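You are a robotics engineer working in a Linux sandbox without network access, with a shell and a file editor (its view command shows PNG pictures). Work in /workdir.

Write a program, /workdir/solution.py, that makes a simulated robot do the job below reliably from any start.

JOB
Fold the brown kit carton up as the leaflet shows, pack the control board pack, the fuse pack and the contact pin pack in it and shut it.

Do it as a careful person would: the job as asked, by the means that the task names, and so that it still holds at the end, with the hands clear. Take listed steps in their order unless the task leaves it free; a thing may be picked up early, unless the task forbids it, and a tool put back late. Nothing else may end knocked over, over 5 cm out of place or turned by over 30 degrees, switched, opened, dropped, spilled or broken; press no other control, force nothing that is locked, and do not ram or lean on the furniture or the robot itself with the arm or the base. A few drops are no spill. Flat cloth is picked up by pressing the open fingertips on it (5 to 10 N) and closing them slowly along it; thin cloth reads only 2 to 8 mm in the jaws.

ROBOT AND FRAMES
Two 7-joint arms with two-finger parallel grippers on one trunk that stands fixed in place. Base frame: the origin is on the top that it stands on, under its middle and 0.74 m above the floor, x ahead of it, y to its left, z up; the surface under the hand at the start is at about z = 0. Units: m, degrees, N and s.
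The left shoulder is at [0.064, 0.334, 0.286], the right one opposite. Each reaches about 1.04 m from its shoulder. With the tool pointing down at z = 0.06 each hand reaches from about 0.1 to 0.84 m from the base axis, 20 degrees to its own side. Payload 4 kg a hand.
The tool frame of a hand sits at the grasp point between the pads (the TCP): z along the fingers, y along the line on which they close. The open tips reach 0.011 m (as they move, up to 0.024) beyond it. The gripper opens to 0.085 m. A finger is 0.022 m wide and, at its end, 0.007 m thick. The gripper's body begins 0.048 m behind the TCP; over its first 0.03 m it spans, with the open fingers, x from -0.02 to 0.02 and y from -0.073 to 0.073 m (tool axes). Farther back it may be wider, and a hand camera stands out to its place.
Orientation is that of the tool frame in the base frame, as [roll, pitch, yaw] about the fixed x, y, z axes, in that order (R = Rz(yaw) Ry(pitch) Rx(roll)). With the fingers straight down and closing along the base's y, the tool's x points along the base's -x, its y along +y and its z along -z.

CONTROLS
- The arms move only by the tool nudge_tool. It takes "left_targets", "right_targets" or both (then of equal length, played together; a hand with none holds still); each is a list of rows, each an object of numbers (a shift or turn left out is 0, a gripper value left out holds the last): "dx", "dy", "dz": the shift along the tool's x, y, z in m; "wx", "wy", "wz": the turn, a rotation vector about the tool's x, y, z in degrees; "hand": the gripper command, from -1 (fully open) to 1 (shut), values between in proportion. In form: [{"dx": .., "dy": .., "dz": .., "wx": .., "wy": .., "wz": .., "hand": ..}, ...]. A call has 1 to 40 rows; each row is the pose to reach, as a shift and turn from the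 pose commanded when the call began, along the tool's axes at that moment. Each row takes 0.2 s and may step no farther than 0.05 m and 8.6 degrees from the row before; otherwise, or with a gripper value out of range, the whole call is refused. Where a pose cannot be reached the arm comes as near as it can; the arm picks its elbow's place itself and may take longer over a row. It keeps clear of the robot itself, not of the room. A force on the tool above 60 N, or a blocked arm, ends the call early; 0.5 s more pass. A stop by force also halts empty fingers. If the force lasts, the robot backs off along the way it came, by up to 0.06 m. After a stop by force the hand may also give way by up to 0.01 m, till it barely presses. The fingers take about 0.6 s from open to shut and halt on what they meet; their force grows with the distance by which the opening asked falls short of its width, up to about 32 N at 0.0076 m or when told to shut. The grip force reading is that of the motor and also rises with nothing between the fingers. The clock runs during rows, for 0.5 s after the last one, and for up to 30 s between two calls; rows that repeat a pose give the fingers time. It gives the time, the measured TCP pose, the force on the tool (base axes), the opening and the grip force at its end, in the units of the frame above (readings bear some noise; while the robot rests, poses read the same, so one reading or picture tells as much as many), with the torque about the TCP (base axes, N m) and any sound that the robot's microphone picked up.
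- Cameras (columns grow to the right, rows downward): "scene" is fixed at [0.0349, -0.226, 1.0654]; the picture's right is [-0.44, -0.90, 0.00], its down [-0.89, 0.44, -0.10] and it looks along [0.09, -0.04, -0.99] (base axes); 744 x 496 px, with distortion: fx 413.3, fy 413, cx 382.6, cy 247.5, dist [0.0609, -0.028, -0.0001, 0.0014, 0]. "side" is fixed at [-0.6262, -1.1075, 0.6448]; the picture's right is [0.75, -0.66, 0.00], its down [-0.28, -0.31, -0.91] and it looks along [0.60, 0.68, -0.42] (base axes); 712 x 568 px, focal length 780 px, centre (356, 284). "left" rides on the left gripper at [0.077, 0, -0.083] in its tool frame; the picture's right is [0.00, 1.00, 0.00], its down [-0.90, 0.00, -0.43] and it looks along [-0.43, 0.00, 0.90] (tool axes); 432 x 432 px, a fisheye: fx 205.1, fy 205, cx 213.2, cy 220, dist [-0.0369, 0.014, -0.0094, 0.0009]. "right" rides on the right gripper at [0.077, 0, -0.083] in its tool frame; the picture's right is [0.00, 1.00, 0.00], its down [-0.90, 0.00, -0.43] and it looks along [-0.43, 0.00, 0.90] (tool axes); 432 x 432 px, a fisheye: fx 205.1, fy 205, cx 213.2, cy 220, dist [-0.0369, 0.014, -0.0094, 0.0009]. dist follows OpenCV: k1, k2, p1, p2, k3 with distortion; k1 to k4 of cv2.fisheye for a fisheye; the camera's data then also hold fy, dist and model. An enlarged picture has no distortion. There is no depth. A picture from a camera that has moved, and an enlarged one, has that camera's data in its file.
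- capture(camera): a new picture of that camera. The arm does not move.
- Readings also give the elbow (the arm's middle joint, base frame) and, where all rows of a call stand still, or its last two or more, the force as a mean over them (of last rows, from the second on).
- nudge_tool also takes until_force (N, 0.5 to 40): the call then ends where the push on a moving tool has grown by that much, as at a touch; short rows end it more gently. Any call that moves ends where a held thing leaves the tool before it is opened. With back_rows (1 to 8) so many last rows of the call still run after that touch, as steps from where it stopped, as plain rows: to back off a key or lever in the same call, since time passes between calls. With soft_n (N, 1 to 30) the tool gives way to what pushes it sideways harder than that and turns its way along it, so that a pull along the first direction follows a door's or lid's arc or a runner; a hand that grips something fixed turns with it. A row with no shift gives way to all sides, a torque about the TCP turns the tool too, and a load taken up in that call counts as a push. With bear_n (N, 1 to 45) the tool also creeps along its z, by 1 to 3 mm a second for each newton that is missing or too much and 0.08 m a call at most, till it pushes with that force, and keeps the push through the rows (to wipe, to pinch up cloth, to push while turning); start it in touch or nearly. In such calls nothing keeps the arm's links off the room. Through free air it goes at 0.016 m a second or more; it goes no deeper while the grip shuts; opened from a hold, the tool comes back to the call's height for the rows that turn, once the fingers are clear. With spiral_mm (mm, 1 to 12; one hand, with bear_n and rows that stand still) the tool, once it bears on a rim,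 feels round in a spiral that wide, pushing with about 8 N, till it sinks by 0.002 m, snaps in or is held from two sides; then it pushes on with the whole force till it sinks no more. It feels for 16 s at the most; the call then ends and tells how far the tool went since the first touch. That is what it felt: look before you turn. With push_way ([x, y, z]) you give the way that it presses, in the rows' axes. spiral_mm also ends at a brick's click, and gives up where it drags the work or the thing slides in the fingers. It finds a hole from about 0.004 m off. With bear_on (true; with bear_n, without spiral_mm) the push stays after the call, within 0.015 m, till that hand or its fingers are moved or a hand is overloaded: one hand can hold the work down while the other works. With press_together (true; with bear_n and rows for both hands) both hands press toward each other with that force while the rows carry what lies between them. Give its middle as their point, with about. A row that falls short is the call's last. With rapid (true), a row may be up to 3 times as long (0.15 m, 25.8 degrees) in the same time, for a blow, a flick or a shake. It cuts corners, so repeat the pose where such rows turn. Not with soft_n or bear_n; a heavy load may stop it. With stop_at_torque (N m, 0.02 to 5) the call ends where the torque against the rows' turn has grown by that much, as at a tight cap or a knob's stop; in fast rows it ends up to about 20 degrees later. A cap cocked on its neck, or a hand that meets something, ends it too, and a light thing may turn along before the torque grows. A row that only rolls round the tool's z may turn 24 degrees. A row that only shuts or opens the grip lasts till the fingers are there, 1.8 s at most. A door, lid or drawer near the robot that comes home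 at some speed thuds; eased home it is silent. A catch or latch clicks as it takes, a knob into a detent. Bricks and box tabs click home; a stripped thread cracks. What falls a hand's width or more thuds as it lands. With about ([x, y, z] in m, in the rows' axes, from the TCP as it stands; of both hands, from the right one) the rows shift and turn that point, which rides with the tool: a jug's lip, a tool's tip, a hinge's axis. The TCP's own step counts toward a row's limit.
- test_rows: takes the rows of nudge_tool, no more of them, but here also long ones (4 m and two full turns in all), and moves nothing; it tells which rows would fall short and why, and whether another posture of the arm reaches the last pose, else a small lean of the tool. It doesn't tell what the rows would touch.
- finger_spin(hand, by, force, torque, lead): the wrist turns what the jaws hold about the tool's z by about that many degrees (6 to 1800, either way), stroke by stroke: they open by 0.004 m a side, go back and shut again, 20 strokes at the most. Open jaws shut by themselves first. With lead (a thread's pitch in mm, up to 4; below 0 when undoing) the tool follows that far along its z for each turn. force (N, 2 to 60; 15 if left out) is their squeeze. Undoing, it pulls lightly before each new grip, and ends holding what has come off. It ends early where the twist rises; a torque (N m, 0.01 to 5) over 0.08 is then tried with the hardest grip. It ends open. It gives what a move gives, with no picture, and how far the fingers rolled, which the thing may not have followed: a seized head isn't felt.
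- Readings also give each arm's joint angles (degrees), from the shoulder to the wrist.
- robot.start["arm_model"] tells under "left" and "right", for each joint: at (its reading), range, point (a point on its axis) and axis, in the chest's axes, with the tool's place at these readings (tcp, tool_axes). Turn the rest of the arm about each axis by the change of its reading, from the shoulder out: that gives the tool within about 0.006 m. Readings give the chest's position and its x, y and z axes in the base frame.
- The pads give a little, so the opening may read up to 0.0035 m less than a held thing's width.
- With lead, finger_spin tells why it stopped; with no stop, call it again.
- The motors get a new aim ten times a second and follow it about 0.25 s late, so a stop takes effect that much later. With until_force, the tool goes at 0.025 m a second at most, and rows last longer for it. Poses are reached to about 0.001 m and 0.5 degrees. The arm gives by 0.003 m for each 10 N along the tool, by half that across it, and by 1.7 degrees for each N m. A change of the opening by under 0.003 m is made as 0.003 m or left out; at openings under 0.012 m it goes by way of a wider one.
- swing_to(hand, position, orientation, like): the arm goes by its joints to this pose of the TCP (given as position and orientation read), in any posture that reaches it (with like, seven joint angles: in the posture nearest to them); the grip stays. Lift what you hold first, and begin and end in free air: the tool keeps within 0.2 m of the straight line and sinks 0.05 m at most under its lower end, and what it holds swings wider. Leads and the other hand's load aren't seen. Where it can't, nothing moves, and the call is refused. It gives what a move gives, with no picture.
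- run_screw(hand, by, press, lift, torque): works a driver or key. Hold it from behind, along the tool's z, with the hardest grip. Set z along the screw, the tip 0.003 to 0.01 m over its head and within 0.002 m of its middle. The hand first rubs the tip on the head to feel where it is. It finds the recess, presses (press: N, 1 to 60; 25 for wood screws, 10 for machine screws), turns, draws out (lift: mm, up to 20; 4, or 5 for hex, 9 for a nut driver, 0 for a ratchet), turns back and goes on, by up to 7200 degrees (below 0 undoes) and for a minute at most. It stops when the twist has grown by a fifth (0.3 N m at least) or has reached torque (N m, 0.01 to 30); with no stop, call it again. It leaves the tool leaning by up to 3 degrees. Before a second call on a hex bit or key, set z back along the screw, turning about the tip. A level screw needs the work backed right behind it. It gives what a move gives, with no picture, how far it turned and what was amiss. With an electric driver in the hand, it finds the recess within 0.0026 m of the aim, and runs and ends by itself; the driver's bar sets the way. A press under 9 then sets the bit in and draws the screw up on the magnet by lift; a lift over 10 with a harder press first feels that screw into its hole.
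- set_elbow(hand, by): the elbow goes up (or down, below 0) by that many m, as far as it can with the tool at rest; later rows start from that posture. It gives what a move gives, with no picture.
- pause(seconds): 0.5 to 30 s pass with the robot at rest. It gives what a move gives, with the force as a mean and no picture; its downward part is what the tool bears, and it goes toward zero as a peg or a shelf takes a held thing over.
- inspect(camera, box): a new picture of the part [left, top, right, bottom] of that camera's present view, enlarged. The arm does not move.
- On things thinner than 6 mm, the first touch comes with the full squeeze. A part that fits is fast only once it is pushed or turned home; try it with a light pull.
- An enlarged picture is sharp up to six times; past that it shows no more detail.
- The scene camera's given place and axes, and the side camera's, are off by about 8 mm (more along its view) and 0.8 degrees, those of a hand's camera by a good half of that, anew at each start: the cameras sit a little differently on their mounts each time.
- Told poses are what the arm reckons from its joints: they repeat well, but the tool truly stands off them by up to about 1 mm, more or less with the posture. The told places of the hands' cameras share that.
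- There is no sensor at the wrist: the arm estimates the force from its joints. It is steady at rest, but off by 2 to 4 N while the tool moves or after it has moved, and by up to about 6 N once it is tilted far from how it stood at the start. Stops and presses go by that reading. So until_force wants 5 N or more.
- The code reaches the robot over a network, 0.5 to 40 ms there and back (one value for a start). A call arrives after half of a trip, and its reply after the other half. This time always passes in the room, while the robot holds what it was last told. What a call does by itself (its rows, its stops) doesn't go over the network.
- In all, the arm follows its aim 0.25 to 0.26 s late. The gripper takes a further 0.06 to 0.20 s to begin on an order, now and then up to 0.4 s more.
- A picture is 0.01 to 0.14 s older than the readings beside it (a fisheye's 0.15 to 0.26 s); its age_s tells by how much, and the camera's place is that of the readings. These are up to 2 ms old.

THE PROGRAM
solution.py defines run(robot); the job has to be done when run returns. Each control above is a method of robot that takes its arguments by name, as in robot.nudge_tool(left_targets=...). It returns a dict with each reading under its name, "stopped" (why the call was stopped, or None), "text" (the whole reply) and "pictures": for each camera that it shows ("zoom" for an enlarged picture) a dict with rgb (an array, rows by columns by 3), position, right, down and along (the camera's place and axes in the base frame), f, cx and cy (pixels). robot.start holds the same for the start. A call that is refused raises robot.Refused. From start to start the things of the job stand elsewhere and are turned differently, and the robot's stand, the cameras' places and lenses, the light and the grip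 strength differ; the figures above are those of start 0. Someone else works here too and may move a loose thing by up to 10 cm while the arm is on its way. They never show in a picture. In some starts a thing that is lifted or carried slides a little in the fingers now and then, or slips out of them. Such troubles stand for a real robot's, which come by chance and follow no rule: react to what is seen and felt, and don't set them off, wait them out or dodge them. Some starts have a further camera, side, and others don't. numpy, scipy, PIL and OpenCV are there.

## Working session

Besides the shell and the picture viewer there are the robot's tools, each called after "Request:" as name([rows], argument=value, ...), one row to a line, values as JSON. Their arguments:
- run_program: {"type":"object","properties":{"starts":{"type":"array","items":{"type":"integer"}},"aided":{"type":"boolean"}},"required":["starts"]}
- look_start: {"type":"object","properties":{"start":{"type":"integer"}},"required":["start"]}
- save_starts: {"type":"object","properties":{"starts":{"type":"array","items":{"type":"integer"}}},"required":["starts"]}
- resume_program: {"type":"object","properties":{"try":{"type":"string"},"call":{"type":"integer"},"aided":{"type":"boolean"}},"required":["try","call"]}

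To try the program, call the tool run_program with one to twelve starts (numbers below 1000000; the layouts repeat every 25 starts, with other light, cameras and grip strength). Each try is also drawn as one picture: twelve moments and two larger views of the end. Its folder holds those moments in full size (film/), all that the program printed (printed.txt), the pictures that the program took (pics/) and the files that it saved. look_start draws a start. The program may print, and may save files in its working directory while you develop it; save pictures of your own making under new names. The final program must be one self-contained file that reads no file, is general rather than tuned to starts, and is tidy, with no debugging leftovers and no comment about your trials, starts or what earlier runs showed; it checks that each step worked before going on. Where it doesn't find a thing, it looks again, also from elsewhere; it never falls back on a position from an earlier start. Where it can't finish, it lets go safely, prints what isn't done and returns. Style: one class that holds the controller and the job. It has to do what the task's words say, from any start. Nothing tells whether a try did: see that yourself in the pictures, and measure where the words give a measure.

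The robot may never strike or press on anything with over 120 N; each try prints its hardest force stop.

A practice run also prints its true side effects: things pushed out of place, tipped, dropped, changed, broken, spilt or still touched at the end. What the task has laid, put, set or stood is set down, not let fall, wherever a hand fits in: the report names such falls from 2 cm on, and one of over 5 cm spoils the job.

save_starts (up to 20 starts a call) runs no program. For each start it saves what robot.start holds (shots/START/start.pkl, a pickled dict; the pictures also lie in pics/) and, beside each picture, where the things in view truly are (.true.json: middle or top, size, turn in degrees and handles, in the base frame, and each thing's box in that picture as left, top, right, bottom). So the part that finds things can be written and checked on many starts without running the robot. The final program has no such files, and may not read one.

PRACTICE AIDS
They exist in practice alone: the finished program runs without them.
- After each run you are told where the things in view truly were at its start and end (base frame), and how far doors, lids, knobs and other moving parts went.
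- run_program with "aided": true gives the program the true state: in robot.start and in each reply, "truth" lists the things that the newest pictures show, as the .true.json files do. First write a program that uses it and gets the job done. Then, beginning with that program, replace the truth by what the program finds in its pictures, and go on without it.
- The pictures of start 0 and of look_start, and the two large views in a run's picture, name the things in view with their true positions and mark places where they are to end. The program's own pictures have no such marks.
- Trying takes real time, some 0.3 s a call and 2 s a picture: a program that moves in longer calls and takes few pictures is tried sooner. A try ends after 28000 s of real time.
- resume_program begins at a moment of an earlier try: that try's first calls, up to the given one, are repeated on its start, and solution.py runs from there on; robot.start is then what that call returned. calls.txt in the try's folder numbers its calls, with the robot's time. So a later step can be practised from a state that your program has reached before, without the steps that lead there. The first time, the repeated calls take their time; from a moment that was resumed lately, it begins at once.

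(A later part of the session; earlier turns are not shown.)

```bash
cd /workdir/dev; sed -n 1,440p p3_job.py
```

```text
    # ------------------------------------------------------------------ the carton's frame

    def at(self, u, v, height=CARD / 2):
        return apply(self.carton, (u, v, height - CARD / 2))

    @property
    def across(self):
        return self.carton[:3, 0]

    @property
    def lengthwise(self):
        return self.carton[:3, 1]

    def crease(self, name, offset=0.0):
        """A point of a panel's crease, the way outward and the way up from it when unfolded."""
        panel = PANELS[name]
        pose = self.carton @ panel_pose(panel.parent, self.angles)
        return apply(pose, panel.crease + offset * np.abs(np.cross(panel.way, UP))), pose[:3, :3] @ panel.way, pose[:3, 2]

    def closings(self):
        return self.across, -self.across, self.lengthwise, -self.lengthwise

    def slanted(self, axes, degrees):
        """These tool axes with the wrist leaning across the carton, to its far side."""
        return turn(np.cross(UP, self.across), degrees) @ axes

    # ------------------------------------------------------------------ pinning the carton down

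    def pins(self, *spots):
        """Shut fingertips bear on the flat card at one of these spots (u, v, cost), if the table is under it."""
        moves, spots = [], [spot for spot in spots if self.inland[cells(self.at(*spot[:2]))] > 0.02]
        leans = [np.zeros(3)] + [size * turn(UP, bearing) @ self.across for size in (16, 30) for bearing in range(0, 360, 45)]
        for closing, lean in product(self.closings(), leans):
            axes = tool_axes(closing, lean)
            for (u, v, cost), hand in product(spots, HANDS):
                down = tip_at(self.at(u, v, CARD) - tip_corner(axes, -UP), axes)
                moves.append(Move(hand, [moved(down, 0.085 * UP), down], cost + (np.linalg.norm(lean) / 45) ** 2, (u, v, 0.014)))
        return moves

    def rim_pins(self, places):
        """The fingertips, leaning outward, bear on the outer edge of the rim and leave the opening free."""
        moves, out = [], -self.lengthwise
        for u, hand, closing, lean, slant in product(places, HANDS, self.closings()[:2], (28, 36), (0, 14, 26)):
            axes = self.slanted(tool_axes(closing, lean * out), slant)
            down = self.corner_at(self.at(u, -0.072, 0.0555 + FINGER_THICK * abs(axes[2, 1])), axes)
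            moves.append(Move(hand, [moved(down, 0.05 * UP), down], (slant / 25) ** 2 - lean / 50, (u, -0.078, 0.008)))
        return moves

    def corner_at(self, point, axes):
        """Shut fingertips that lean out over the front wall, with the middle of their upper edge at this point."""
        edge = max((FINGER_WIDTH / 2 * axes[:, 0], FINGER_THICK * axes[:, 1]), key=lambda half: abs(unit(half) @ self.lengthwise))
        return tip_at(point - edge * np.sign(edge @ self.lengthwise), axes)

    def pin(self, move):
        """Feels for the card, then bears on it by aiming so much below it."""
        hand, down, depth = move.hand, self.corrected(move.steps[-1]), move.tag[2]
        self.play({hand: [moved(down, 0.016 * UP)]}, 0.025)
        self.pinning = (hand, move.tag)
        met = self.play({hand: [moved(down, -0.006 * UP)]}, 0.005, until_force=32)
        early = self.lag(hand)[2] - 0.006
        if not (met and abs(early) < 0.0045 and self.play({hand: [moved(down, (early - depth) * UP)]}, 0.005)
                and self.lag(hand)[2] > depth / 2):
            self.unpin()
            raise Stuck("a fingertip did not come down on the card")

    def unpin(self):
        if self.pinning:
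            hand, self.pinning = self.pinning[0], None
            self.rise(hand)

    def rise(self, hand, height=0.09):
        now = self.aim[hand]
        self.play({hand: [moved(now, max(0.015, height - tip_of(now)[2]) * UP)]}, 0.025)

    def pair(self, fold, without=()):
        """The best way for both arms to make a fold: (cost, the working arm's plan, the pinning arm's plan).

        There is no plan for the pinning arm if it can stay as it is.
        """
        best = (np.inf, None, None)
        for work in fold.works(fold.name) if self.mount_gap(apply(self.carton, self.swept(fold.after))) > 0 else ():
            self.update_obstacles((*without, *work.moving))
            moves = [move._replace(cost=move.cost * (1 + 2 * self.setbacks)) for move in work.moves]
            plans = [plan for plan in self.plans(moves) if plan.cost < best[0] - 0.5]
            self.update_obstacles(without)
            if plans and self.pinning and any(self.pinning[1] == pin.tag for pin in work.pins):
                holder = self.balls_now(self.pinning[0])
                cost, plan = self.best_beside(plans, OTHER[self.pinning[0]], [holder], best[0])
                if plan and self.clearance(holder, 0.005, work.by_rim) > 0:
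                    best = (cost, plan, None)
            if plans and best[0] > plans[0].cost + 1:
                hands = {OTHER[plan.move.hand] for plan in plans}
                fresh = self.best_pair(plans, self.plans([pin for pin in work.pins if pin.hand in hands], 0.005, work.by_rim))
                best = fresh if fresh[0] < best[0] - 0.5 else best
        self.update_obstacles()
        return best

    def stage(self, plan, pin):
        """Pins the carton and brings the other hand to the start of its move. Tells whether all is ready for it."""
        self.planned = self.carton
        if pin:
            self.unpin()
            self.take_up(pin, plan)
            self.track()
            if apart(self.carton, self.planned) > 0.015:
                return False
            self.pin(pin.move)
        elif not self.travel(plan.move.hand, plan.joints[0], plan.move.steps[0].width):
            return False
        self.track()
        return bool(self.pinning) and apart(self.carton, self.planned) < 0.015

    def corrected(self, step):
        """A planned step, moved along with what the carton has moved since."""
        return Step(self.carton @ np.linalg.inv(self.planned) @ step.pose, step.width)

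    def perform(self, hand, strokes, shift=0.0):
        for stroke in strokes:
            self.do(hand, Stroke(*stroke), shift)

    def do(self, hand, stroke, shift=0.0):
        if not self.play({hand: [moved(self.corrected(step), shift) for step in stroke.steps]}, stroke.pace):
            raise Stuck("a hand was stopped on its way")
        if stroke.hold:
            self.note(self.robot.pause(seconds=stroke.hold))

    # ------------------------------------------------------------------ folding a panel that lies flat

    def nose_at(self, point, out, axes):
        """The shut fingertips with their lower front edge at this point, facing against `out`."""
        corner = tip_corner(axes, -out - UP)
        return tip_at(point - corner - UP * (tip_corner(axes, -UP)[2] - corner[2]), axes)

    def lift_grips(self, out, fair_lean=20):
        """Ways to hold the shut fingers against a cut edge, with what each costs."""
        along = np.cross(out, UP)
        for sign, lean in product((1, -1), (4, 14, 24)):
            yield tool_axes(sign * along, -lean * out), (lean / fair_lean) ** 2
            for slant in (0, -10, 10):
                yield tool_axes(sign * out, slant * along - lean * out), (lean / fair_lean) ** 2 + 3 + abs(slant) / 10

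    def lift_strokes(self, crease, out, length, axes, gap=0.009):
        """The fingertips bear on a panel's cut edge and lift it a little by friction; then they bear on it anew."""
        def nose(radius, degrees):
            return self.nose_at(crease + turn(np.cross(out, UP), degrees) @ (radius * out - 0.002 * UP), out, axes)

        down, touch = nose(length + gap, 0), nose(length - 0.008, 0)
        short = [nose(length - 0.009, a) for a in np.linspace(5, 31, 6)]
        return [([moved(down, 0.09 * UP), moved(down, 0.012 * UP)], 0.025), ([down, touch], 0.005), (short, 0.006, 3),
                ([moved(short[-1], 0.024 * out), moved(down, 0.008 * UP), down, nose(length - 0.005, 0)], 0.008)]

    def lift(self, name, move):
        """Plays a move that begins with lift strokes. A flat panel's edge is found by feel, and must come along."""
        hand, (approach, touch, short, again, *rest) = move.hand, move.tag
        out = self.carton[:3, :3] @ PANELS[name].way
        self.perform(hand, [approach])
        if self.angles.get(name, 0) > 12:
            return self.perform(hand, [(again.steps[2:], again.pace), *rest])
        self.perform(hand, [(touch.steps[:1], 0.005)], -0.0025 * UP)
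        ground = self.lag(hand)[2] - 0.003 if self.lag(hand)[2] > 0.001 else 0.0
        for wanted, height in ((0.0055, 0), (0.006, 0.0013), (0.0065, -0.0005), (0.005, 0.002), (0.0075, 0.0005)):
            shift = (ground + height) * UP
            self.perform(hand, [touch], shift)
            for _ in range(3):
                missing = wanted - self.lag(hand) @ out
                if abs(missing) < 0.001:
                    break
                shift = shift - 1.2 * missing * out
                self.perform(hand, [(touch.steps[-1:], 0.005)], shift)
            self.perform(hand, [short], shift)
            if self.lag(hand) @ out > 0.0025:
                return self.perform(hand, [again, *rest], shift)
            self.perform(hand, [(again.steps[:2], 0.02)], shift)
        self.rise(hand)
        raise Stuck("the edge of a panel does not come up")

    def flat_work(self, name, length, angle, offset, spots):
        """Shut fingers carry a panel past upright and hold it there, so that it springs back to where it is wanted."""
        moves = []
        crease, out, up = self.crease(name, offset)
        points = [crease + turn(np.cross(out, up), a) @ ((length - 0.009) * out - CARD / 2 * up)
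                  for a in np.linspace(6, angle, int(angle / 6))]
        for axes, cost in self.lift_grips(out):
            arc = [self.nose_at(point, out, axes) for point in points]
            back = arc[:int(len(arc) * 0.45):-2]
            strokes = self.lift_strokes(crease, out, length, axes) + [(arc, 0.008, 6), (back + [moved(back[-1], 0.06 * UP)], 0.02)]
            moves += [move_of(hand, strokes, 5 * abs(offset) + cost) for hand in HANDS]
        return Work(moves, self.pins(*spots), [other for other in PANELS if name in (other, PANELS[other].parent)])

    def side_works(self, name):
        sign = PANELS[name].way[0]
        return (self.flat_work(name, 0.048, 162, v, [(-sign * 0.02, v, 0), (-sign * 0.06, v, 0)]) for v in (0, -0.045, 0.045))

    def wing_works(self, name):
        u = -PANELS[name].way[0] * 0.05
        return [self.flat_work(name, 0.040, 167, 0, [(u, 0.21, 0), (u, 0.18, 1), (u, 0.24, 1)])]

    def flap_works(self, name):
        return (self.flat_work(name, 0.0394, 102, u, [(u, 0.05, 0), (u, 0.15, 0), (u, 0, 0.3)]) for u in (0, -0.04, 0.04))

    # ------------------------------------------------------------------ the ears

    def ear_works(self, name):
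        """Shut fingers sweep an ear round its upright crease, well past square, with their knuckles above the walls.

        Near square they rise and draw toward the crease, which keeps the ear's corner out of the slots in the floor.
        """
        moves, sweep = [], np.linspace(-56, 145, 21)
        places = np.column_stack([sweep, np.interp(sweep, (-56, 60, 112, 145), (0.02, 0.014, 0.018, 0.012)),
                                  np.interp(sweep, (-56, 0, 55, 112, 145), (0.042, 0.047, 0.046, 0.034, 0.042))])
        crease, out, up = self.crease(name)
        inward, side = unit(up * (1, 1, 0)), self.crease(PANELS[name].parent)[0]
        hinge = side + out * (out @ (crease - side)) - 0.0012 * inward
        leans = [np.zeros(3), 12 * inward, 12 * out, 22 * inward, 14 * (inward + out)]
        for closing, lean in product(self.closings(), leans):
            if abs(closing @ inward) > 0.7 and lean @ inward < 10:      # the fingers' backs would push the side wall over
                continue
            axes = tool_axes(closing, lean)
            knuckle = 0.02 * abs(axes[2, 1]) + 0.012 * abs(axes[2, 0]) + 0.041 * (1 + axes[2, 2])

            def against(degrees, height, reach=0.042):
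                fold = turn(np.cross(out, inward), degrees)
                push, height = fold @ inward, height + knuckle
                overhang = max(0.0, push @ axes[:, 2] / axes[2, 2]) * (0.046 - height)
                return tip_at(hinge + height * UP + reach * fold @ out - (CARD / 2 + overhang + tip_corner(axes, push) @ push) * push, axes)

            arc = [against(*place) for place in places]
            back = [against(*pair) for pair in np.linspace((130, 0.011), (70, 0.006), 5)]
            strokes = [([moved(arc[0], 0.08 * UP), arc[0]], 0.025), (arc, 0.015, 5), (back + [moved(back[-1], 0.08 * UP)], 0.02)]
            moves += [move_of(hand, strokes, (np.linalg.norm(lean) / 16) ** 2) for hand in HANDS]
        return [Work(moves, self.pins(*((u, v, 0) for u in (-0.03, 0.03) for v in (-0.045, 0.045)), (0, 0.1, 0.2), (0, -0.1, 0.2)))]

    # ------------------------------------------------------------------ the front wall

    def front_pins(self):
        """A pin on the floor keeps the blank from buckling up."""
        return self.pins((0, 0, 0), (0, 0.045, 0.2), (0, 0.09, 1.5), (0, 0.15, 2))

    def inner_wall(self, wall, roll):
        """With the front wall and the roll at these angles: the inner wall's outer face at its crease,
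        the way along it and the way out of it."""
        rim = np.interp(roll, (0, 20, 110, 180), (0, 10, 20, 65))
        pose = self.carton @ panel_pose("inner", {"front": wall, "rim": rim, "inner": roll - rim})
        return apply(pose, PANELS["inner"].crease - CARD / 2 * UP), -pose[:3, 1], -pose[:3, 2]

    def bend_works(self, _):
        """Shut fingers bend the inner wall's own crease. They bear toward it all the way, which spares the rim's."""
        moves, out = [], -self.lengthwise
        for hand, (axes, cost) in product(HANDS, self.lift_grips(out, 11)):
            arc = []
            for roll in np.linspace(14, 120, 21):
                crease, along, normal = self.inner_wall(0, roll)
                below = np.interp(roll, (45, 100, 135), (0.008, 0.014, 0.018))
                arc.append(self.nose_at(crease + 0.04 * along + below * (axes[:, 2] if normal @ axes[:, 2] > 0 else -along), out, axes))
            back = arc[-2:8:-2]
            moves.append(move_of(hand, self.lift_strokes(self.at(0, -0.128), out, 0.0482, axes)
                                 + [(arc, 0.008, 2), (back + [moved(back[-1], 0.01 * out + 0.05 * UP)], 0.015)], cost))
        return [Work(moves, self.front_pins(), FRONT)]

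    def pinch_works(self, _):
        """One open finger stands the inner wall up. Then the hand grips it, presses its crease on the table and bends it on."""
        moves, out, crease = [], -self.lengthwise, self.at(0, -0.131)
        for hand, sign, slant in product(HANDS, (1, -1), (0, -12, 12)):
            axes = tool_axes(sign * out, slant * self.across)

            def behind(degrees):
                return tip_at(crease + turn(np.cross(out, UP), degrees) @ (0.046 * out) - 0.028 * out - 0.011 * UP, axes, 0.06)

            def gripping(degrees, reach, width=0.0):
                fold = turn(np.cross(out, UP), degrees - 90)
                return tip_at(crease + fold @ (reach * UP), fold @ axes, width)

            start = moved(behind(24), 0.008 * out)
            moves.append(move_of(hand, [
                ([moved(start, 0.07 * UP), start], 0.025), ([behind(a) for a in np.linspace(24, 84, 9)], 0.008),
                ([gripping(90, 0.028, 0.012)], 0.007), ([gripping(90, 0.028)], 0.01), ([gripping(90, 0.021), gripping(117, 0.014)], 0.003),
                ([gripping(117, 0.004)], 0.0006, 1), ([gripping(98, 0.02), gripping(80, 0.022)], 0.005), ([gripping(80, 0.022, 0.04)], 0.01),
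                ([gripping(80, 0.09, 0.04)], 0.02)], (slant / 12) ** 2))
        return [Work(moves, self.front_pins(), FRONT)]

    def front_works(self, _):
        """Shut fingers lift the front wall by the corner that the bent inner wall makes, and stand it up against the ears."""
        moves = []
        crease, out, up = self.crease("front")
        points = [crease + turn(np.cross(out, up), a) @ (np.interp(a, (30, 80), (0.047, 0.038)) * out - CARD / 2 * up)
                  for a in np.linspace(6, 90, 15)]
        for hand, (axes, cost) in product(HANDS, self.lift_grips(out)):
            arc = [self.nose_at(point, out, axes) for point in points]
            back = arc[:5:-2]
            moves.append(move_of(hand, self.lift_strokes(crease, out, 0.056, axes, 0.045) + [
                (arc, 0.008, 5), (back + [moved(back[-1], 0.02 * out), moved(back[-1], 0.02 * out + 0.07 * UP)], 0.02)], cost))
        return [Work(moves, self.front_pins(), FRONT)]

    def roll_works(self, _):
        """The shut fingertips bear on the inner wall close to its crease, draw the front wall upright by it and roll it
        over the ears. Then their knuckle bears on the rim while they push the wall home, so that its tabs enter the slots."""
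        moves, out = [], -self.lengthwise
        rest = np.clip(self.angles["rim"] + self.angles["inner"], 70, 105)
        rising = np.linspace((min(self.angles["front"], 55) - 12, rest - 8, 0.012), (90, rest + 27, 0.014), 8)
        path = [*rising[:-1], *np.linspace(rising[-1], (90, 135, 0.028), 5)[:-1], *np.linspace((90, 135, 0.028), (90, 172, 0.036), 6)]
        for hand, sign, slant in product(HANDS, (1, -1), (0, -10, 10)):
            def leaning(degrees):
                return turn(np.cross(out, UP), degrees) @ tool_axes(sign * out, slant * self.across)

            def tips(*places):
                return [tip_at(self.at(0, v, height), leaning(lean)) for lean, v, height in places]

            arc, axes = [], leaning(4)
            for wall, roll, reach in path:
                crease, along, normal = self.inner_wall(wall, roll)
                back = 0.004 * (normal + axes[:, 2]) + 0.0075 * np.clip(normal @ axes[:, 1] / 0.4, -1, 1) * axes[:, 1]
                arc.append(tip_at(crease + reach * along + back, axes))
            moves.append(move_of(hand, [
                ([moved(arc[0], 0.05 * UP), arc[0]], 0.025), (arc[:8], 0.006), (arc[8:], 0.005),
                (tips((4, -0.060, 0.015), (4, -0.065, 0.014), (4, -0.065, 0.001), (8, -0.068, 0.001), (8, -0.068, -0.004)), 0.003),
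                (tips((8, -0.068, 0), (14, -0.074, 0)), 0.002), (tips((14, -0.074, -0.01)), 0.003),
                (tips((8, -0.062, 0.008), (8, -0.05, 0.022), (4, -0.05, 0.062), (0, -0.069, 0.062)), 0.02),
                (tips((0, -0.069, 0.035)), 0.005), (tips((0, -0.069, 0.1)), 0.02)], (slant / 12) ** 2))
        return [Work(moves, self.front_pins(), FRONT)]

    def roll(self, _, move):
        """The rim gives slowly, so the knuckle bears on it longer and harder until the tabs click."""
        hand, (*rolling, slide, press, clear, seat, away) = move.hand, move.tag
        self.sounds.clear()
        self.perform(hand, rolling)
        for farther, deeper in product((0, 0.003), (0, 0.002, 0.004, 0.006)):
            if not self.sounds and (not deeper or np.linalg.norm(self.state[hand + "_force"]) < 49):
                self.perform(hand, [slide] * (not deeper) + [(press.steps, press.pace, 2)], -farther * self.lengthwise - deeper * UP)
        if self.sounds:
            return self.perform(hand, [clear, seat, away])
        self.perform(hand, [clear, away])
        raise Stuck("the tabs of the front wall do not click into their slots")

    # ------------------------------------------------------------------ the back wall and the lid

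    def lid_works(self, _):
        """A hand pinches a wing and swings back wall and lid up in one piece, leaning away from the flap as it goes."""
        moves, out, path = [], self.lengthwise, np.linspace((self.angles["back"], self.angles["lid"]), (92, 5), 16)
        flaps = [apply(self.carton @ panel_pose("flap", {**self.angles, "back": back, "lid": lid}), SURFACES["flap"]) for back, lid in path]
        for side, hand, sign, first, last in product((1, -1), HANDS, (1, -1), (20, 0, -20), (-48, -60)):
            def holding(back, lid, width=0.0):
                axes = tool_axes(sign * self.across, np.interp(back, (0, 95), (first, last)) * out)
                pose = self.carton @ panel_pose("lid", {"back": back, "lid": lid})
                return tip_at(apply(pose, (side * 0.086, 0.182, 0.026)) + 0.012 * axes[:, 2], axes, width)

            down, arc, free = holding(*path[0], 0.03), [holding(*pair) for pair in path], holding(84, 4, 0.02)
            if min(hand_gap([step], flap) for step, flap in zip(arc[::3], flaps[::3])) > 0.007:
                moves.append(move_of(hand, [
                    ([moved(down, 0.07 * UP), down], 0.025), (arc[:1], 0.01), (arc[1:], 0.015, 5), ([holding(84, 4)], 0.02),
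                    ([free], 0.01), ([moved(free, -0.05 * free.pose[:3, 2])], 0.025)], 1.5 - (first + 48) / 50 - (last + 48) / 40))
        raised = self.carton_points(angles={**self.angles, "back": 94, "lid": 7}, without=[name for name in PANELS if name not in LID[1:]])
        on_floor = self.pins(*((u, v, 0) for u in (-0.05, 0, 0.05) for v in (-0.04, -0.015)))
        return [Work(moves, [pin for pin in on_floor if hand_gap(pin.steps[-1:], raised) > 0.008], LID),
                Work(moves, self.rim_pins((0, -0.045, 0.045)), LID, True)]

    def shut_work(self, u):
        """One open finger carries the lid over, drawing it forward, which keeps the back wall up.
        Then the hand slides back till its other finger stands behind the back wall, and presses the lid home."""
        moves, out, now = [], self.lengthwise, (self.angles["back"], self.angles["lid"])

        def on_lid(back, lid, reach):
            pose = self.carton @ panel_pose("lid", {"back": back, "lid": lid})
            return apply(pose, PANELS["lid"].crease + (u, reach, -CARD / 2)), pose[:3, 2]

        for hand, sign, slant in product(HANDS, (1, -1), (0, 13, 24)):
            def leaning(degrees):
                return self.slanted(tool_axes(sign * out, degrees * out), slant)

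            def pressing(lid, reach, lean, back=90):
                point, push = on_lid(back, lid, reach)
                return tip_at(point - open_tip(leaning(lean), -out, push), leaning(lean), WIDE)

            def caging(lid, lean, gap=0.0):
                step, along = pressing(lid, 0.08, lean), on_lid(90, lid, 1)[0] - on_lid(90, lid, 0)[0]
                rear = tip_of(step) + WIDE / 2 * sign * step.pose[:3, 1] - self.at(0, 0.0785 + gap)
                return moved(step, -along * (rear @ out) / (along @ out))

            axes = leaning(19)
            if sum(now) < 75:
                over = [tip_at(on_lid(back, lid, 0.1446)[0] + below * axes[:, 2] + (WIDE / 2 + 0.0115) * sign * axes[:, 1], axes, WIDE)
                        for back, lid, below in np.linspace((now[0] - 10, now[1], 0.034), (84, 8, 0.026), 7)]
                over = [moved(step, max(0.0, 0.024 - tip_of(step)[2]) * UP) for step in over]
                over += [pressing(lid, 0.115, 19) for lid in (15, 25, 35, 43, 50)]
            else:
                back, lid = np.minimum(now, (85, 50))
                places = [*np.linspace((lid, 0.006, 19, back - 8), (lid, 0.012, 19, 90), 4), *np.linspace((lid, 0.03, 19, 90), (max(50, lid + 5), 0.115, 19, 90), 7)]
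                over = [pressing(*place) for place in places]
            start = moved(over[0], 0.034 * out)
            moves.append(move_of(hand, [
                ([moved(start, 0.06 * UP), start], 0.025), (over, 0.012), ([pressing(lid, 0.115, 19) for lid in (58, 65)], 0.012),
                ([caging(65, 19, 0.009), caging(65, 31, 0.009), caging(64, 31)], 0.006),
                ([caging(68, 29), caging(73, 27), caging(78, 24)], 0.004), ([moved(caging(83, 22), -0.003 * out)], 0.003),
                ([moved(step, -0.005 * out) for step in (caging(87, 19), caging(91.5, 17))], 0.004, 4),
                ([moved(caging(86, 17), height * UP) for height in (0, 0.08)], 0.008)], (slant / 20) ** 2 + 8 * abs(u)))
        return Work(moves, self.rim_pins((u,)), LID, True)

    def shut_works(self, _):
        return (self.shut_work(u) for u in (0.03, 0, 0.045))

    def tuck_steps(self, u, pinning, farther):
        """The pinning hand leaves the rim, folds the flap in with the edge of its fingertips, goes down with it
        and draws back. It goes a little farther than the flap, since both hands give."""
        lean = np.degrees(np.arctan2(pinning[:, 2] @ self.lengthwise, -pinning[2, 2]))
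        axes = turn(np.cross(UP, self.lengthwise), lean - 13) @ pinning

        def on_flap(lid, flap, reach, beyond):
            pose = self.carton @ panel_pose("flap", {"back": 90, "lid": lid, "flap": flap})
            return self.corner_at(apply(pose, PANELS["flap"].crease + (u, reach, -CARD / 2)) + beyond * self.lengthwise, axes)

        arc = [on_flap(*place) for place in np.linspace((64, self.angles["flap"] - 8, 0.033, 0), (64, 102, 0.025, farther), 10)]
        down = [on_flap(lid, 102, reach, farther) for lid, reach in ((68, 0.024), (73, 0.023), (78, 0.021))]
        return ([self.corner_at(self.at(u, -0.082, 0.058), pinning), self.corner_at(self.at(u, -0.108, 0.075), pinning)],
                [self.corner_at(self.at(u, -0.102, 0.118), axes), moved(arc[0], -0.008 * axes[:, 2])], arc, down,
                [moved(down[-1], -0.02 * self.lengthwise + 0.004 * UP), moved(down[-1], -0.05 * self.lengthwise + 0.05 * UP)])

    def shut(self, _, move):
        """Once the carton is free, the finger behind it pushes it on a little, and so is sure to hold the back wall up.
        If the lid resists, it is let up again and the flap is folded in farther."""
        hand, (approach, over, down, cage, lower, enter, press, away) = move.hand, move.tag
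        other, (u, _, _) = self.pinning
        for strokes in ([approach, over], [down]):
            self.perform(hand, strokes)
            if self.lag(hand)[2] > 0.005:
                self.perform(hand, [(over.steps[:-4:-1], over.pace)])
                raise Stuck("a wing of the lid does not go in")
        self.perform(hand, [cage])
        self.pinning, pinning = None, self.aim[other].pose[:3, :3]
        self.play({other: self.tuck_steps(u, pinning, 0)[0]}, 0.015)
        for farther in (0.005, 0.008, 0.011):
            self.carton = shifted(self.carton, *(-0.005 * self.lengthwise[:2]), 0)
            _, reach, fold, follow, back = self.tuck_steps(u, pinning, farther)
            self.perform(hand, [(cage.steps[-1:], 0.004)])
            if (self.play({other: reach}, 0.015) and self.play({other: fold}, 0.004)
                    and self.play({hand: [self.corrected(step) for step in lower.steps], other: follow}, 0.004)
                    and self.play({other: back}, 0.01) and self.lag(hand)[2] < 0.003):
                self.perform(hand, [enter])
                if self.lag(hand)[2] < 0.004:
                    return self.perform(hand, [press, away])
        raise Stuck("the flap does not go in behind the front wall")
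```

```bash
cd /workdir/dev; sed -n 440,884p p3_job.py
```

```text
    # ------------------------------------------------------------------ making room

    def drag_moves(self, goal):
        """The open fingertips bear on a flat panel and take the carton along to the goal.

        They can turn it only while it slides, so on a short way they rub it to and fro.
        They slip on it, and must not run into a folded ear by that.
        """
        rubs = int((0.012 * abs(turn_between(self.carton, goal)) - np.linalg.norm((goal - self.carton)[:2, 3])) / 0.036 + 0.8)
        poses = poses_between(self.carton, goal, max(5, 2 * rubs + 1))
        if rubs > 0:
            poses = [shifted(pose, *(0.018 * np.sin(k * np.pi / 2) * pose[:2, 1]), 0) for k, pose in enumerate(poses)]
        spots, height = [(0, 0.03, self.across, 0.1), (0, -0.03, self.across, 0.2)], CARD
        if self.angles["back"] < 5:
            spots += [(0, 0.1, self.across, 0), (0, 0.2, self.lengthwise, 0.3)]
            spots += [(u, 0.02, self.lengthwise, 0.3) for u in (-0.04, 0.04)]
            spots += [(0, v, self.across, 0.3) for v in (0.17, 0.22) if self.angles["near wing"] < 5]
        elif self.angles["lid"] > 80:
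            spots, height = [(0, 0.04, self.across, 0)], 0.0495
        elif self.packed:
            spots, height = [(0, -0.02, self.across, 0)], CARD + 0.019
        moves, card = [], self.carton_points()
        raised = card[card[:, 2] > height + 0.007]
        ears = self.carton_points(without=[name for name in PANELS if "ear" not in name.split() or self.angles[name] < 45 or height > CARD])
        for (u, v, way, cost), sign, lean in product(spots, (1, -1), (0, -14, 14, -28, 28)):
            axes = tool_axes(sign * way, lean * np.cross(way, UP))
            down = np.linalg.inv(self.carton) @ tip_at(self.at(u, v, height + FINGER_WIDTH / 2 * abs(axes[2, 0])), axes, WIDE).pose
            path = [Step(pose @ down, WIDE) for pose in poses]
            slipped = [moved(path[0], share * (goal - self.carton)[:3, 3]) for share in (0.1, 0.2)]
            if (self.inland[cells([apply(step.pose, (0, y, 0)) for step in path for y in (-0.046, 0.046)])].min() > 0.005
                    and hand_gap([moved(path[0], rise * UP) for rise in (0, 0.025, 0.05)], raised) > 0.006 and hand_gap(slipped, ears) > 0):
                moves += [Move(hand, [moved(path[0], 0.08 * UP), *path, moved(path[-1], 0.08 * UP)], cost + (lean / 25) ** 2, goal) for hand in HANDS]
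        return moves

    def drag(self, goal):
        """One pull toward the goal, or as much of the way as a hand can follow. The card lags behind the fingers."""
        self.unpin()
        self.planned, parts = self.carton, [toward(self.carton, goal, share) for share in (1.15, 0.75, 0.4)]
        self.update_obstacles(without=(*PANELS, *self.packed))
        plan = next((plans[0] for part in parts if (plans := self.lone_plans(self.drag_moves(part), 0.005))), None)
        self.update_obstacles()
        if not plan:
            raise Stuck("no hand can draw the carton to where there is room")
        self.make_way(plan)
        self.take_up(plan)
        self.track()
        if apart(self.carton, self.planned) > 0.012:
            return
        hand, (_, *path, _) = plan.move.hand, plan.move.steps
        self.play({hand: [moved(path[0], 0.008 * UP)]}, 0.025)
        sink = 0.003
        for _ in range(3):
            self.play({hand: [moved(path[0], -sink * UP)]}, 0.004)
            missing = 0.003 - self.lag(hand)[2]
            if abs(missing) < 0.0008:
                break
            sink += missing
        self.play({hand: [moved(step, -sink * UP) for step in path]}, 0.008)
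        self.play({hand: [tip_at(tip_of(path[-1]) + height * UP, path[-1].pose[:3, :3], width)
                          for height, width in ((0.008, WIDE), (0.012, 0.055), (0.08, 0.055))]}, 0.015)
        self.carton = toward(self.carton, plan.move.tag, 0.8)
        self.track()

    def swept(self, after):
        """Points of the carton, in its own frame, at several moments of a fold that leaves these angles."""
        return np.concatenate([self.carton_points(np.eye(4), angles={
            **self.angles, **{name: (1 - k) * self.angles[name] + k * angle for name, angle in after.items()}}) for k in (0, 0.4, 0.7, 1)])

    def mount_gap(self, points):
        """How far those of the points that are off the table keep from the robot's fixed parts."""
        points, mounts = points[(points[:, 2] > 0.02) & (points[:, 0] < 0.15)], self.mounts[self.mounts[:, 2] < 0.2]
        return (np.linalg.norm(points[:, None] - mounts[:, :3], axis=-1) - mounts[:, 3]).min(initial=1)

    def room(self, poses):
        """How far the carton keeps, at each of these poses, from the things that have to stay and from the robot."""
        shape, things = self.carton_points(np.eye(4)), distance_to(np.concatenate([apply(self.leaflet, LEAFLET_BASE), self.clutter]))
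        return np.array([min(things[cells(points)].min(), self.mount_gap(points) + 0.01) for points in (apply(pose, shape) for pose in poses)])

    def first_stop(self, start, goal):
        """The goal if the carton can be slid straight to it, or else the corner of a way with two legs; None if it cannot get there."""
        sideways = (goal - start)[1, 3]
        stops = [goal, shifted(goal, 0, -sideways, 0), shifted(start, 0, sideways, 0)]
        rooms = self.room([pose for stop in stops for leg in ((start, stop), (stop, goal)) for pose in poses_between(*leg, 9)]).reshape(3, -1)
        best = (np.minimum(rooms.min(1), 0.02) - (0, 0.003, 0.003)).argmax()
        return stops[best] if rooms[best].min() > min(0.007, rooms[0, 0] - 0.004) else None

    def stations(self, after):
        """The poses that leave room for a fold, and how unhandy each is. The less room there is, the closer they are set."""
        side, shape, swept = np.sign(self.lengthwise[1]), self.carton_points(np.eye(4))[::2], self.swept(after)
        mounts = self.mounts[self.mounts[:, 2] < 0.03]

        def cost(pose):
            into_mounts = (mounts[:, 3] - np.linalg.norm(apply(pose, shape)[:, None, :2] - mounts[:, :2], axis=-1)).max()
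            return (30 * abs(pose[0, 3] - 0.24) + 8 * abs(side * pose[1, 3] + 0.075) + 4 * abs(pose[1, 0])
                    + 20 * max(0.0, into_mounts) + 5 * apart(pose, self.carton) - 0.5 * (pose is self.carton))

        for pitch, yaws in ((0.04, (0, -12, 12)), (0.01, (0, -12, 12, -22, 22))):
            grid = [frame(turn(UP, yaw) @ np.diag([1, side, 1]), (x, side * y, CARD / 2))
                    for x, y, yaw in product(np.arange(0.09, 0.29, 0.015), np.arange(-0.195, 0.17, pitch), yaws)]
            poses = [pose for pose, room in zip(grid, self.room(grid))
                     if self.inland[cells(pose[:3, 3])] > 0.055 and room > 0.009 and self.mount_gap(apply(pose, swept)) > 0.008]
            if len(poses) > 55:
                break
        poses += [self.carton] * bool(self.mount_gap(apply(self.carton, swept)) > 0)
        return poses, np.array([cost(pose) for pose in poses])

    def station_for(self, fold):
        """The handiest pose in which the arms can make the fold, once the packs are out of the way."""
        here, pinning, found = self.carton, self.pinning, []
        poses, costs = self.stations(fold.after)
        places, order, self.pinning = np.reshape(poses, (-1, 4, 4))[:, :2, 3], costs.copy(), None
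        for tried in range(min(90, len(poses))):
            k = order.argmin()
            self.carton, order[k] = poses[k], np.inf
            order += 1.5 * np.exp(-(((places - places[k]) / (0.02, 0.06)) ** 2).sum(1))
            cost = np.inf if self.first_stop(here, self.carton) is None else self.pair(fold, tuple(self.packs))[0]
            found += [(cost + 0.4 * costs[k], cost, k)] * bool(cost < np.inf)
            if found and min(found)[1] < FAIR + tried / 6:
                break
        self.carton, self.pinning = here, pinning
        self.update_obstacles()
        if not found:
            raise Stuck("there is no place where both hands reach the carton")
        return poses[min(found)[2]]

    def slide_to(self, goal):
        """Sets the packs that are in the way aside, and slides the carton to the goal."""
        for _ in range(7):
            stop = self.first_stop(self.carton, goal)
            stop = goal if stop is None else stop
            swept = np.concatenate([self.carton_points(pose) for pose in poses_between(self.carton, stop, 8)])
            for name in list(self.packs):
                if cKDTree(swept[:, :2]).query(self.pack_points(name)[:, :2])[0].min() < 0.05:
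                    self.set_aside(name, swept)
            if apart(self.carton, goal) < 0.008:
                return
            self.drag(stop)

    def make_room(self, fold):
        """Brings the carton to where the arms can make the fold, unless it lies there. Gives the two arms' plans."""
        cost, plan, pin = self.pair(fold)
        for limit in (FAIR + 1, FAIR + 8, np.inf)[bool(self.packed):]:
            if cost < limit:
                break
            self.slide_to(self.station_for(fold))
            cost, plan, pin = self.pair(fold)
        if plan is None:
            raise Stuck("the two hands cannot both reach the carton")
        return plan, pin

    # ------------------------------------------------------------------ the leaflet

    def leaflet_moves(self, goal):
        """A hand pinches the top corner on its own side, with its wrist out to that side and off the wall, and slides the leaflet."""
        moves, down = [], unit(LEAFLET[1] - LEAFLET[2])
        for (hand, corner), sign, degrees in product(zip(HANDS, LEAFLET[2:]), (1, -1), (45, 65, 85)):
            inward = unit(corner * (0, -1, 0))
            closing = np.cross(down, inward)
            along = turn(closing, degrees) @ down
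            axes = np.column_stack([np.cross(sign * closing, along), sign * closing, along])

            def at_corner(pose, depth, width):
                return Step(pose @ tip_at(corner + 0.014 * (down + inward) + depth * along, axes).pose, width)

            shift = apply(np.linalg.inv(self.leaflet) @ goal, corner) - corner
            moves.append(move_of(hand, [
                ([at_corner(self.leaflet, depth, 0.04) for depth in (-0.07, 0.016)], 0.01), ([at_corner(self.leaflet, 0.016, 0.0)], 0.01),
                ([at_corner(pose, 0.016, 0.0) for pose in poses_between(self.leaflet, goal, 5)], 0.005),
                ([at_corner(goal, 0.016, 0.03)], 0.01), ([at_corner(goal, -0.07, 0.03)], 0.01)],
                10 * (shift @ inward - np.linalg.norm(shift))))
        return moves

    def slide_leaflet(self, goal):
        """Slides the leaflet toward the goal, in several pulls if a hand cannot follow all the way."""
        self.unpin()
        for _ in range(4):
            self.update_obstacles(without=("leaflet",))
            plans = next(filter(None, (self.plans(self.leaflet_moves(toward(self.leaflet, goal, share))) for share in (1, 0.8, 0.6, 0.4))), None)
            self.update_obstacles()
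            if not plans or apart(self.leaflet, goal, 0.21) < 0.024:
                break
            self.make_way(plans[0])
            self.take_up(plans[0])
            self.planned, last = self.carton, self.leaflet
            self.perform(plans[0].move.hand, plans[0].move.tag)
            self.leaflet = goal
            self.update_obstacles()
            self.track_leaflet(last)

    def set_leaflet_back(self):
        """Slides the leaflet back to the wall if it stands in the arms' working space, and along the wall if that is too near."""
        back, offset = self.wall
        middle = apply(self.leaflet, (LEAFLET_DEPTH / 2, 0, 0))
        goal = frame(np.column_stack([back, np.cross(UP, back), UP]), middle + (offset - 0.022 - LEAFLET_DEPTH - middle @ back) * back)
        if back[0] > 0 and apart(self.leaflet, goal) > 0.06:
            self.slide_leaflet(goal)
        if back[0] > 0 and goal[0, 3] < 0.385:
            things, ends = distance_to(np.concatenate([self.clutter, *map(self.pack_points, self.packs)])), []
            for way in (1, -1):
                end, edge = shifted(goal, *(-0.006 * back[:2]), 0), LEAFLET_BASE[way * LEAFLET_BASE[:, 1] > 0.2] + (0, 0.02 * way, 0)
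                while way * end[1, 3] < 0.43 and np.minimum(things - 0.012, self.inland)[cells(apply(end, edge))].min() > 0:
                    end = end @ on_table(0, 0.01 * way, 0)
                ends.append(end)
            self.slide_leaflet(max(ends, key=lambda end: abs(end[1, 3])))

    def restore_leaflet(self):
        """Draws the shut carton out of the leaflet's way, and slides the leaflet back into its place."""
        if apart(self.leaflet, self.leaflet_home) < 0.015:
            return
        way = poses_between(self.leaflet, self.leaflet_home, 20)
        swept = distance_to(np.concatenate([apply(pose, LEAFLET_BASE) for pose in way]))
        free = [pose for pose in self.stations({})[0] if swept[cells(self.carton_points(pose))].min() > 0.004]
        self.slide_to(min(free, key=partial(apart, self.carton), default=self.carton))
        carton = distance_to(self.carton_points())
        way = [pose for pose in way if carton[cells(apply(pose, LEAFLET_BASE))].min() > 0.004]
        self.slide_leaflet(way[-1] if way else self.leaflet)
        if apart(self.leaflet, self.leaflet_home) > 0.04:
            raise Stuck("the leaflet does not get back to its place")

    # ------------------------------------------------------------------ the packs

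    def grasp_moves(self, name, poses, grips, spare):
        """A hand comes down round a pack that lies at one of the poses (pose, cost).

        A grip is (hand, the pack's axis to close along, its sign, lean).
        """
        moves = []
        for (pose, cost), grip in product(poses, grips):
            hand, axis, sign, lean = grip
            closing = sign * pose[:3, axis]
            axes = tool_axes(closing, lean * np.cross(closing, UP))
            width = PACKS[name].size[axis]
            tip = pose[:3, 3] + (0.004 + FINGER_WIDTH / 2 * abs(axes[2, 0])) * UP + 0.004 * axes[:, 2] * (1, 1, 0)
            down = Step(tip_at(tip, axes, width).pose, min(WIDE, width + spare))
            moves.append(Move(hand, [moved(down, 0.1 * UP), moved(down, 0.05 * UP), down], cost + (lean / 25) ** 2, (grip, pose)))
        return moves

    def take_moves(self, name, grips):
        return self.grasp_moves(name, [(self.packs[name], 0)], grips, 0.007 if self.in_carton(self.packs[name]) else 0.022)

    def put_plans(self, name, poses, grips):
        poses = [(shifted(pose, 0, 0, half), cost) for pose, cost in poses for half in (0, 180)]
        return self.lone_plans(self.grasp_moves(name, poses, grips, 0.007))

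    def carry_plans(self, name, poses, axes):
        """The best way for one hand to take a pack up and to set it down at one of the poses; None if there is none."""
        self.update_obstacles(without=(name,))
        takes = self.lone_plans(self.take_moves(name, product(HANDS, axes, (1, -1), (0, -16, 16, -26, 26, -33, 33, -38, 38, -44, 44))), 0.008)
        takes = {plan.move.tag[0]: plan for plan in takes[::-1]}
        pairs = [(takes[put.move.tag[0]], put) for put in self.put_plans(name, poses, list(takes))]
        self.update_obstacles()
        return min(pairs, default=None, key=lambda pair: pair[0].cost + pair[1].cost + 0.1 * abs(pair[0].joints[0, 6] - pair[1].joints[0, 6]))

    def pick(self, name, take):
        """Takes a pack up. Tells whether it lay where it had been seen and is in the fingers."""
        grip, seen = take.move.tag
        hand, width = grip[0], PACKS[name].size[grip[1]]
        self.unpin()
        self.make_way(take)
        self.take_up(take)
        if not self.find_pack(name, self.look(hand)) or apart(self.packs[name], seen, 0.05) > 0.012:
            return False
        above, _, down = self.take_moves(name, [grip])[0].steps
        self.play({hand: [above, moved(down, 0.028 * UP)]}, 0.03)
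        if self.play({hand: [down]}, 0.008, until_force=12):
            self.grip(hand, width - 0.009)
            if abs(self.measured(hand).width - width + 0.001) < 0.004:
                self.carrying = hand
                del self.packs[name]
                self.update_obstacles()
            else:
                self.grip(hand, down.width)
        self.play({hand: [Step(above.pose, self.aim[hand].width)]}, 0.02)
        return self.holds()

    def holds(self):
        """Tells whether a pack is still in the fingers."""
        if self.carrying and self.measured(self.carrying).width < self.aim[self.carrying].width + 0.003:
            self.carrying = None
        return bool(self.carrying)

    def hover(self, put):
        """Carries the pack to above its place. Tells whether it is still held."""
        self.make_way(put)
        self.take_up(put._replace(move=put.move._replace(steps=[self.aim[put.move.hand]])))
        return self.holds()

    def set_down(self, hand, down, leeway=0.06):
        """Lowers the pack till it stands and lets it go, unless it meets something more than `leeway` too early."""
        shut = self.aim[hand].width
        self.play({hand: [Step(moved(down, 0.06 * UP).pose, shut)]}, 0.02)
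        self.play({hand: [Step(moved(down, -0.002 * UP).pose, shut)]}, 0.005, until_force=10)
        if (self.measured(hand).pose - down.pose)[2, 3] < leeway:
            self.carrying = None
            self.grip(hand, down.width)
        self.rise(hand, 0.11)

    def set_aside(self, name, swept):
        """Carries a pack to a bare place near by, outside the area in which the carton is moved and worked on."""
        axes = [axis for axis in (0, 1) if PACKS[name].size[axis] < WIDE - 0.015]
        for _ in range(4):
            across, along = MAP[..., 0], MAP[..., 1] * np.sign(self.lengthwise[1])
            unused = ~((across > 0.03) & (across < 0.43) & (along > -0.38) & (along < 0.32))
            unused[cells(np.concatenate([swept, *(self.pack_points(other) for other in self.packs if other != name)]))] = False
            room = np.minimum(np.minimum(self.open, self.inland) + 0.015, distance_in(unused))[::6, ::6]
            spots = MAP[::6, ::6][room > 0.065]
            to_arm = np.min([np.linalg.norm(spots[:, :2] - arm["points"][0, :2], axis=1) for arm in self.arms.values()], axis=0)
            costs = (2 * np.linalg.norm(spots - self.packs[name][:3, 3], axis=1) + 40 * np.clip(0.09 - room[room > 0.065], 0, None)
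                     + 30 * np.clip(0.26 - to_arm, 0, None) + 20 * np.clip(np.abs(spots[:, 0] - 0.22) - 0.13, 0, None)
                     + 20 * np.clip(0.4 - np.abs(spots[:, 1]), 0, None) + 1.2 * (spots @ self.lengthwise > 0))
            batches = np.array_split(np.argsort(costs), 1 + len(costs) // 12)
            plans = next(filter(None, (self.carry_plans(name, [(on_table(*spots[k, :2], yaw), costs[k]) for k in batch for yaw in (0, 90)], axes)
                                       for batch in batches)), None)
            if not plans:
                raise Stuck(f"no hand can set the {name} aside")
            take, put = plans
            if self.pick(name, take) and self.hover(put):
                self.set_down(put.move.hand, put.move.steps[-1])
                self.packs[name] = put.move.tag[1]
                if self.find_pack(name, self.look(put.move.hand)):
                    return self.update_obstacles()
            self.seek_pack(name)
        raise Stuck(f"the {name} cannot be set aside")

    def place_of(self, name):
        pack = PACKS[name]
        length = self.across if pack.across else self.lengthwise
        return frame(np.column_stack([length, np.cross(UP, length), UP]), self.at(*pack.place, CARD))

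    def places_for(self, name):
        """A pack's place, and others close by that may leave the fingers more room; with what each costs."""
        return [(shifted(self.place_of(name), x, y, 0), 600 * abs(x + y)) for x, y in ((0, 0), (0.004, 0), (-0.004, 0), (0, 0.003), (0, -0.003))]

    def carry_in(self, name):
        """Carries a pack to its place in the carton. Tells whether it was set down and is seen there."""
        plans = self.carry_plans(name, self.places_for(name), [0 if PACKS[name].across else 1])
        if not plans:
            if apart(self.packs[name], self.place_of(name), 0.03) > 0.012:
                self.set_aside(name, self.carton_points())
            return False
        (take, put), hand, self.planned = plans, plans[0].move.hand, self.carton
        if not self.pick(name, take):
            return False
        while put and self.hover(put):
            self.track()
            if apart(self.carton, self.planned) < 0.015:
                self.set_down(hand, self.corrected(put.move.steps[-1]), 0.014)
                if not self.holds():
                    self.packs[name] = self.place_of(name)
                    return self.find_pack(name, self.look(hand))
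                break
            put, self.planned = next(iter(self.put_plans(name, self.places_for(name), [take.move.tag[0]])), None), self.carton
        if self.holds() and self.hover(take):
            self.set_down(hand, take.move.steps[-1])
        return False

    def pack(self, name):
        """Packs a pack, and sets it right if it has landed too far from its place."""
        if name not in self.packs:
            self.seek_pack(name)
        for allowed in (0.006, 0.006, 0.008, 0.01, 0.012, 0.012, 0.012):
            if not self.carry_in(name):
                self.seek_pack(name)
            if apart(self.packs[name], self.place_of(name), 0.03) < allowed:
                self.packed[name] = np.linalg.inv(self.carton) @ self.packs.pop(name)
                return self.update_obstacles()
        raise Stuck(f"the {name} does not get to its place")

    # ------------------------------------------------------------------ the job

    def folds(self):
        """The folds in their order; the last one shuts the carton."""
        def plain(_, move):
            self.perform(move.hand, move.tag)

        sides = [Fold(f"{end} side", self.side_works, self.lift, {f"{end} side": 89, f"{end} front ear": -32, f"{end} back ear": -32}, 78)
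                 for end in ("far", "near")]
        ears = [Fold(f"{end} {which} ear", self.ear_works, plain, {f"{end} {which} ear": 85}, 55)
                for end, which in product(("far", "near"), ("front", "back"))]
        return [*sides, *ears,
                Fold("inner", self.bend_works, self.lift, {"inner": 42, "rim": 6}, 24),
                Fold("inner", self.pinch_works, plain, {"inner": 63, "rim": 4}, 45),
                Fold("front", self.front_works, self.lift, {"front": 45}, 25),
                Fold("rim", self.roll_works, self.roll, {"front": 90, "rim": 85, "inner": 95, "far side": 89, "near side": 89,
                                                         "far front ear": 90, "near front ear": 90}, 0),
                Fold("flap", self.flap_works, self.lift, {"flap": 50}, 30),
                *(Fold(f"{end} wing", self.wing_works, self.lift, {f"{end} wing": 93}, 80) for end in ("near", "far")),
                Fold("back", self.lid_works, plain, {"back": 37, "lid": -4}, 25),
                Fold("lid", self.shut_works, self.shut, {"lid": 91, "back": 88, "flap": 91}, 80)]

    def make(self, fold):
        """Makes a fold and looks at it; makes it again if it has not taken, or if the carton slid away under the hand."""
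        trouble, may_slide = "the carton does not stay in its place", fold.name in (*FRONT, *LID[:2])
        for _ in range(6):
            plan, pin = self.make_room(fold)
            before, finished = self.angles, False
            try:
                if not self.stage(plan, pin):
                    self.unpin()
                    continue
                staged = self.carton
                fold.play(fold.name, plan.move)
                self.angles, finished, trouble = {**self.angles, **fold.after}, True, f"the {fold.name} does not stay folded"
            except Stuck as reason:
                trouble = str(reason)
                if self.aim[plan.move.hand].width < plan.move.steps[0].width:
                    self.grip(plan.move.hand, 0.025)
                self.hands_off()
            self.track(folded=[name for name, angle in fold.after.items() if name in (fold.name, "lid") or abs(angle - before[name]) > 12])
            if finished and self.angles[fold.name] >= fold.least and self.angles["lid"] > -30:
                if may_slide or apart(self.carton, staged) < 0.008:
                    self.setbacks = 0
                    return
                may_slide = True
                self.unpin()
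            self.setbacks += 1
        raise Stuck(trouble)

    def hands_off(self):
        """Sets down what is carried, and takes both hands up off the work."""
        if self.holds():
            now = self.measured(self.carrying)
            self.set_down(self.carrying, moved(Step(now.pose, now.width + 0.012), (0.004 - tip_of(now)[2]) * UP), np.inf)
        rise = max(0.015, 0.1 - min(tip_of(self.aim[hand])[2] for hand in HANDS))
        if not self.play({hand: [moved(self.aim[hand], rise * UP)] for hand in HANDS}):
            for hand in HANDS:
                self.rise(hand)
        self.pinning = None

    def run(self):
        *folds, shutting = self.folds()
        steps = [("finding the carton", self.survey), ("making room at the leaflet", self.set_leaflet_back),
                 ("laying the blank out", lambda: self.slide_to(self.station_for(folds[0])))]
        steps += [(f"folding the {fold.name}", partial(self.make, fold)) for fold in folds]
        steps += [("making room to shut the carton", partial(self.make_room, shutting))]
        steps += [(f"packing the {name}", partial(self.pack, name)) for name in PACKS]
        steps += [("shutting the carton", partial(self.make, shutting)), ("putting the leaflet back", self.restore_leaflet)]
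        try:
            while steps:
                steps[0][1]()
                steps.pop(0)
        except (Stuck, self.robot.Refused) as reason:
            print(f"Stopped, since {reason}. Not done: {', '.join(dict(steps))}.")
        self.hands_off()
```

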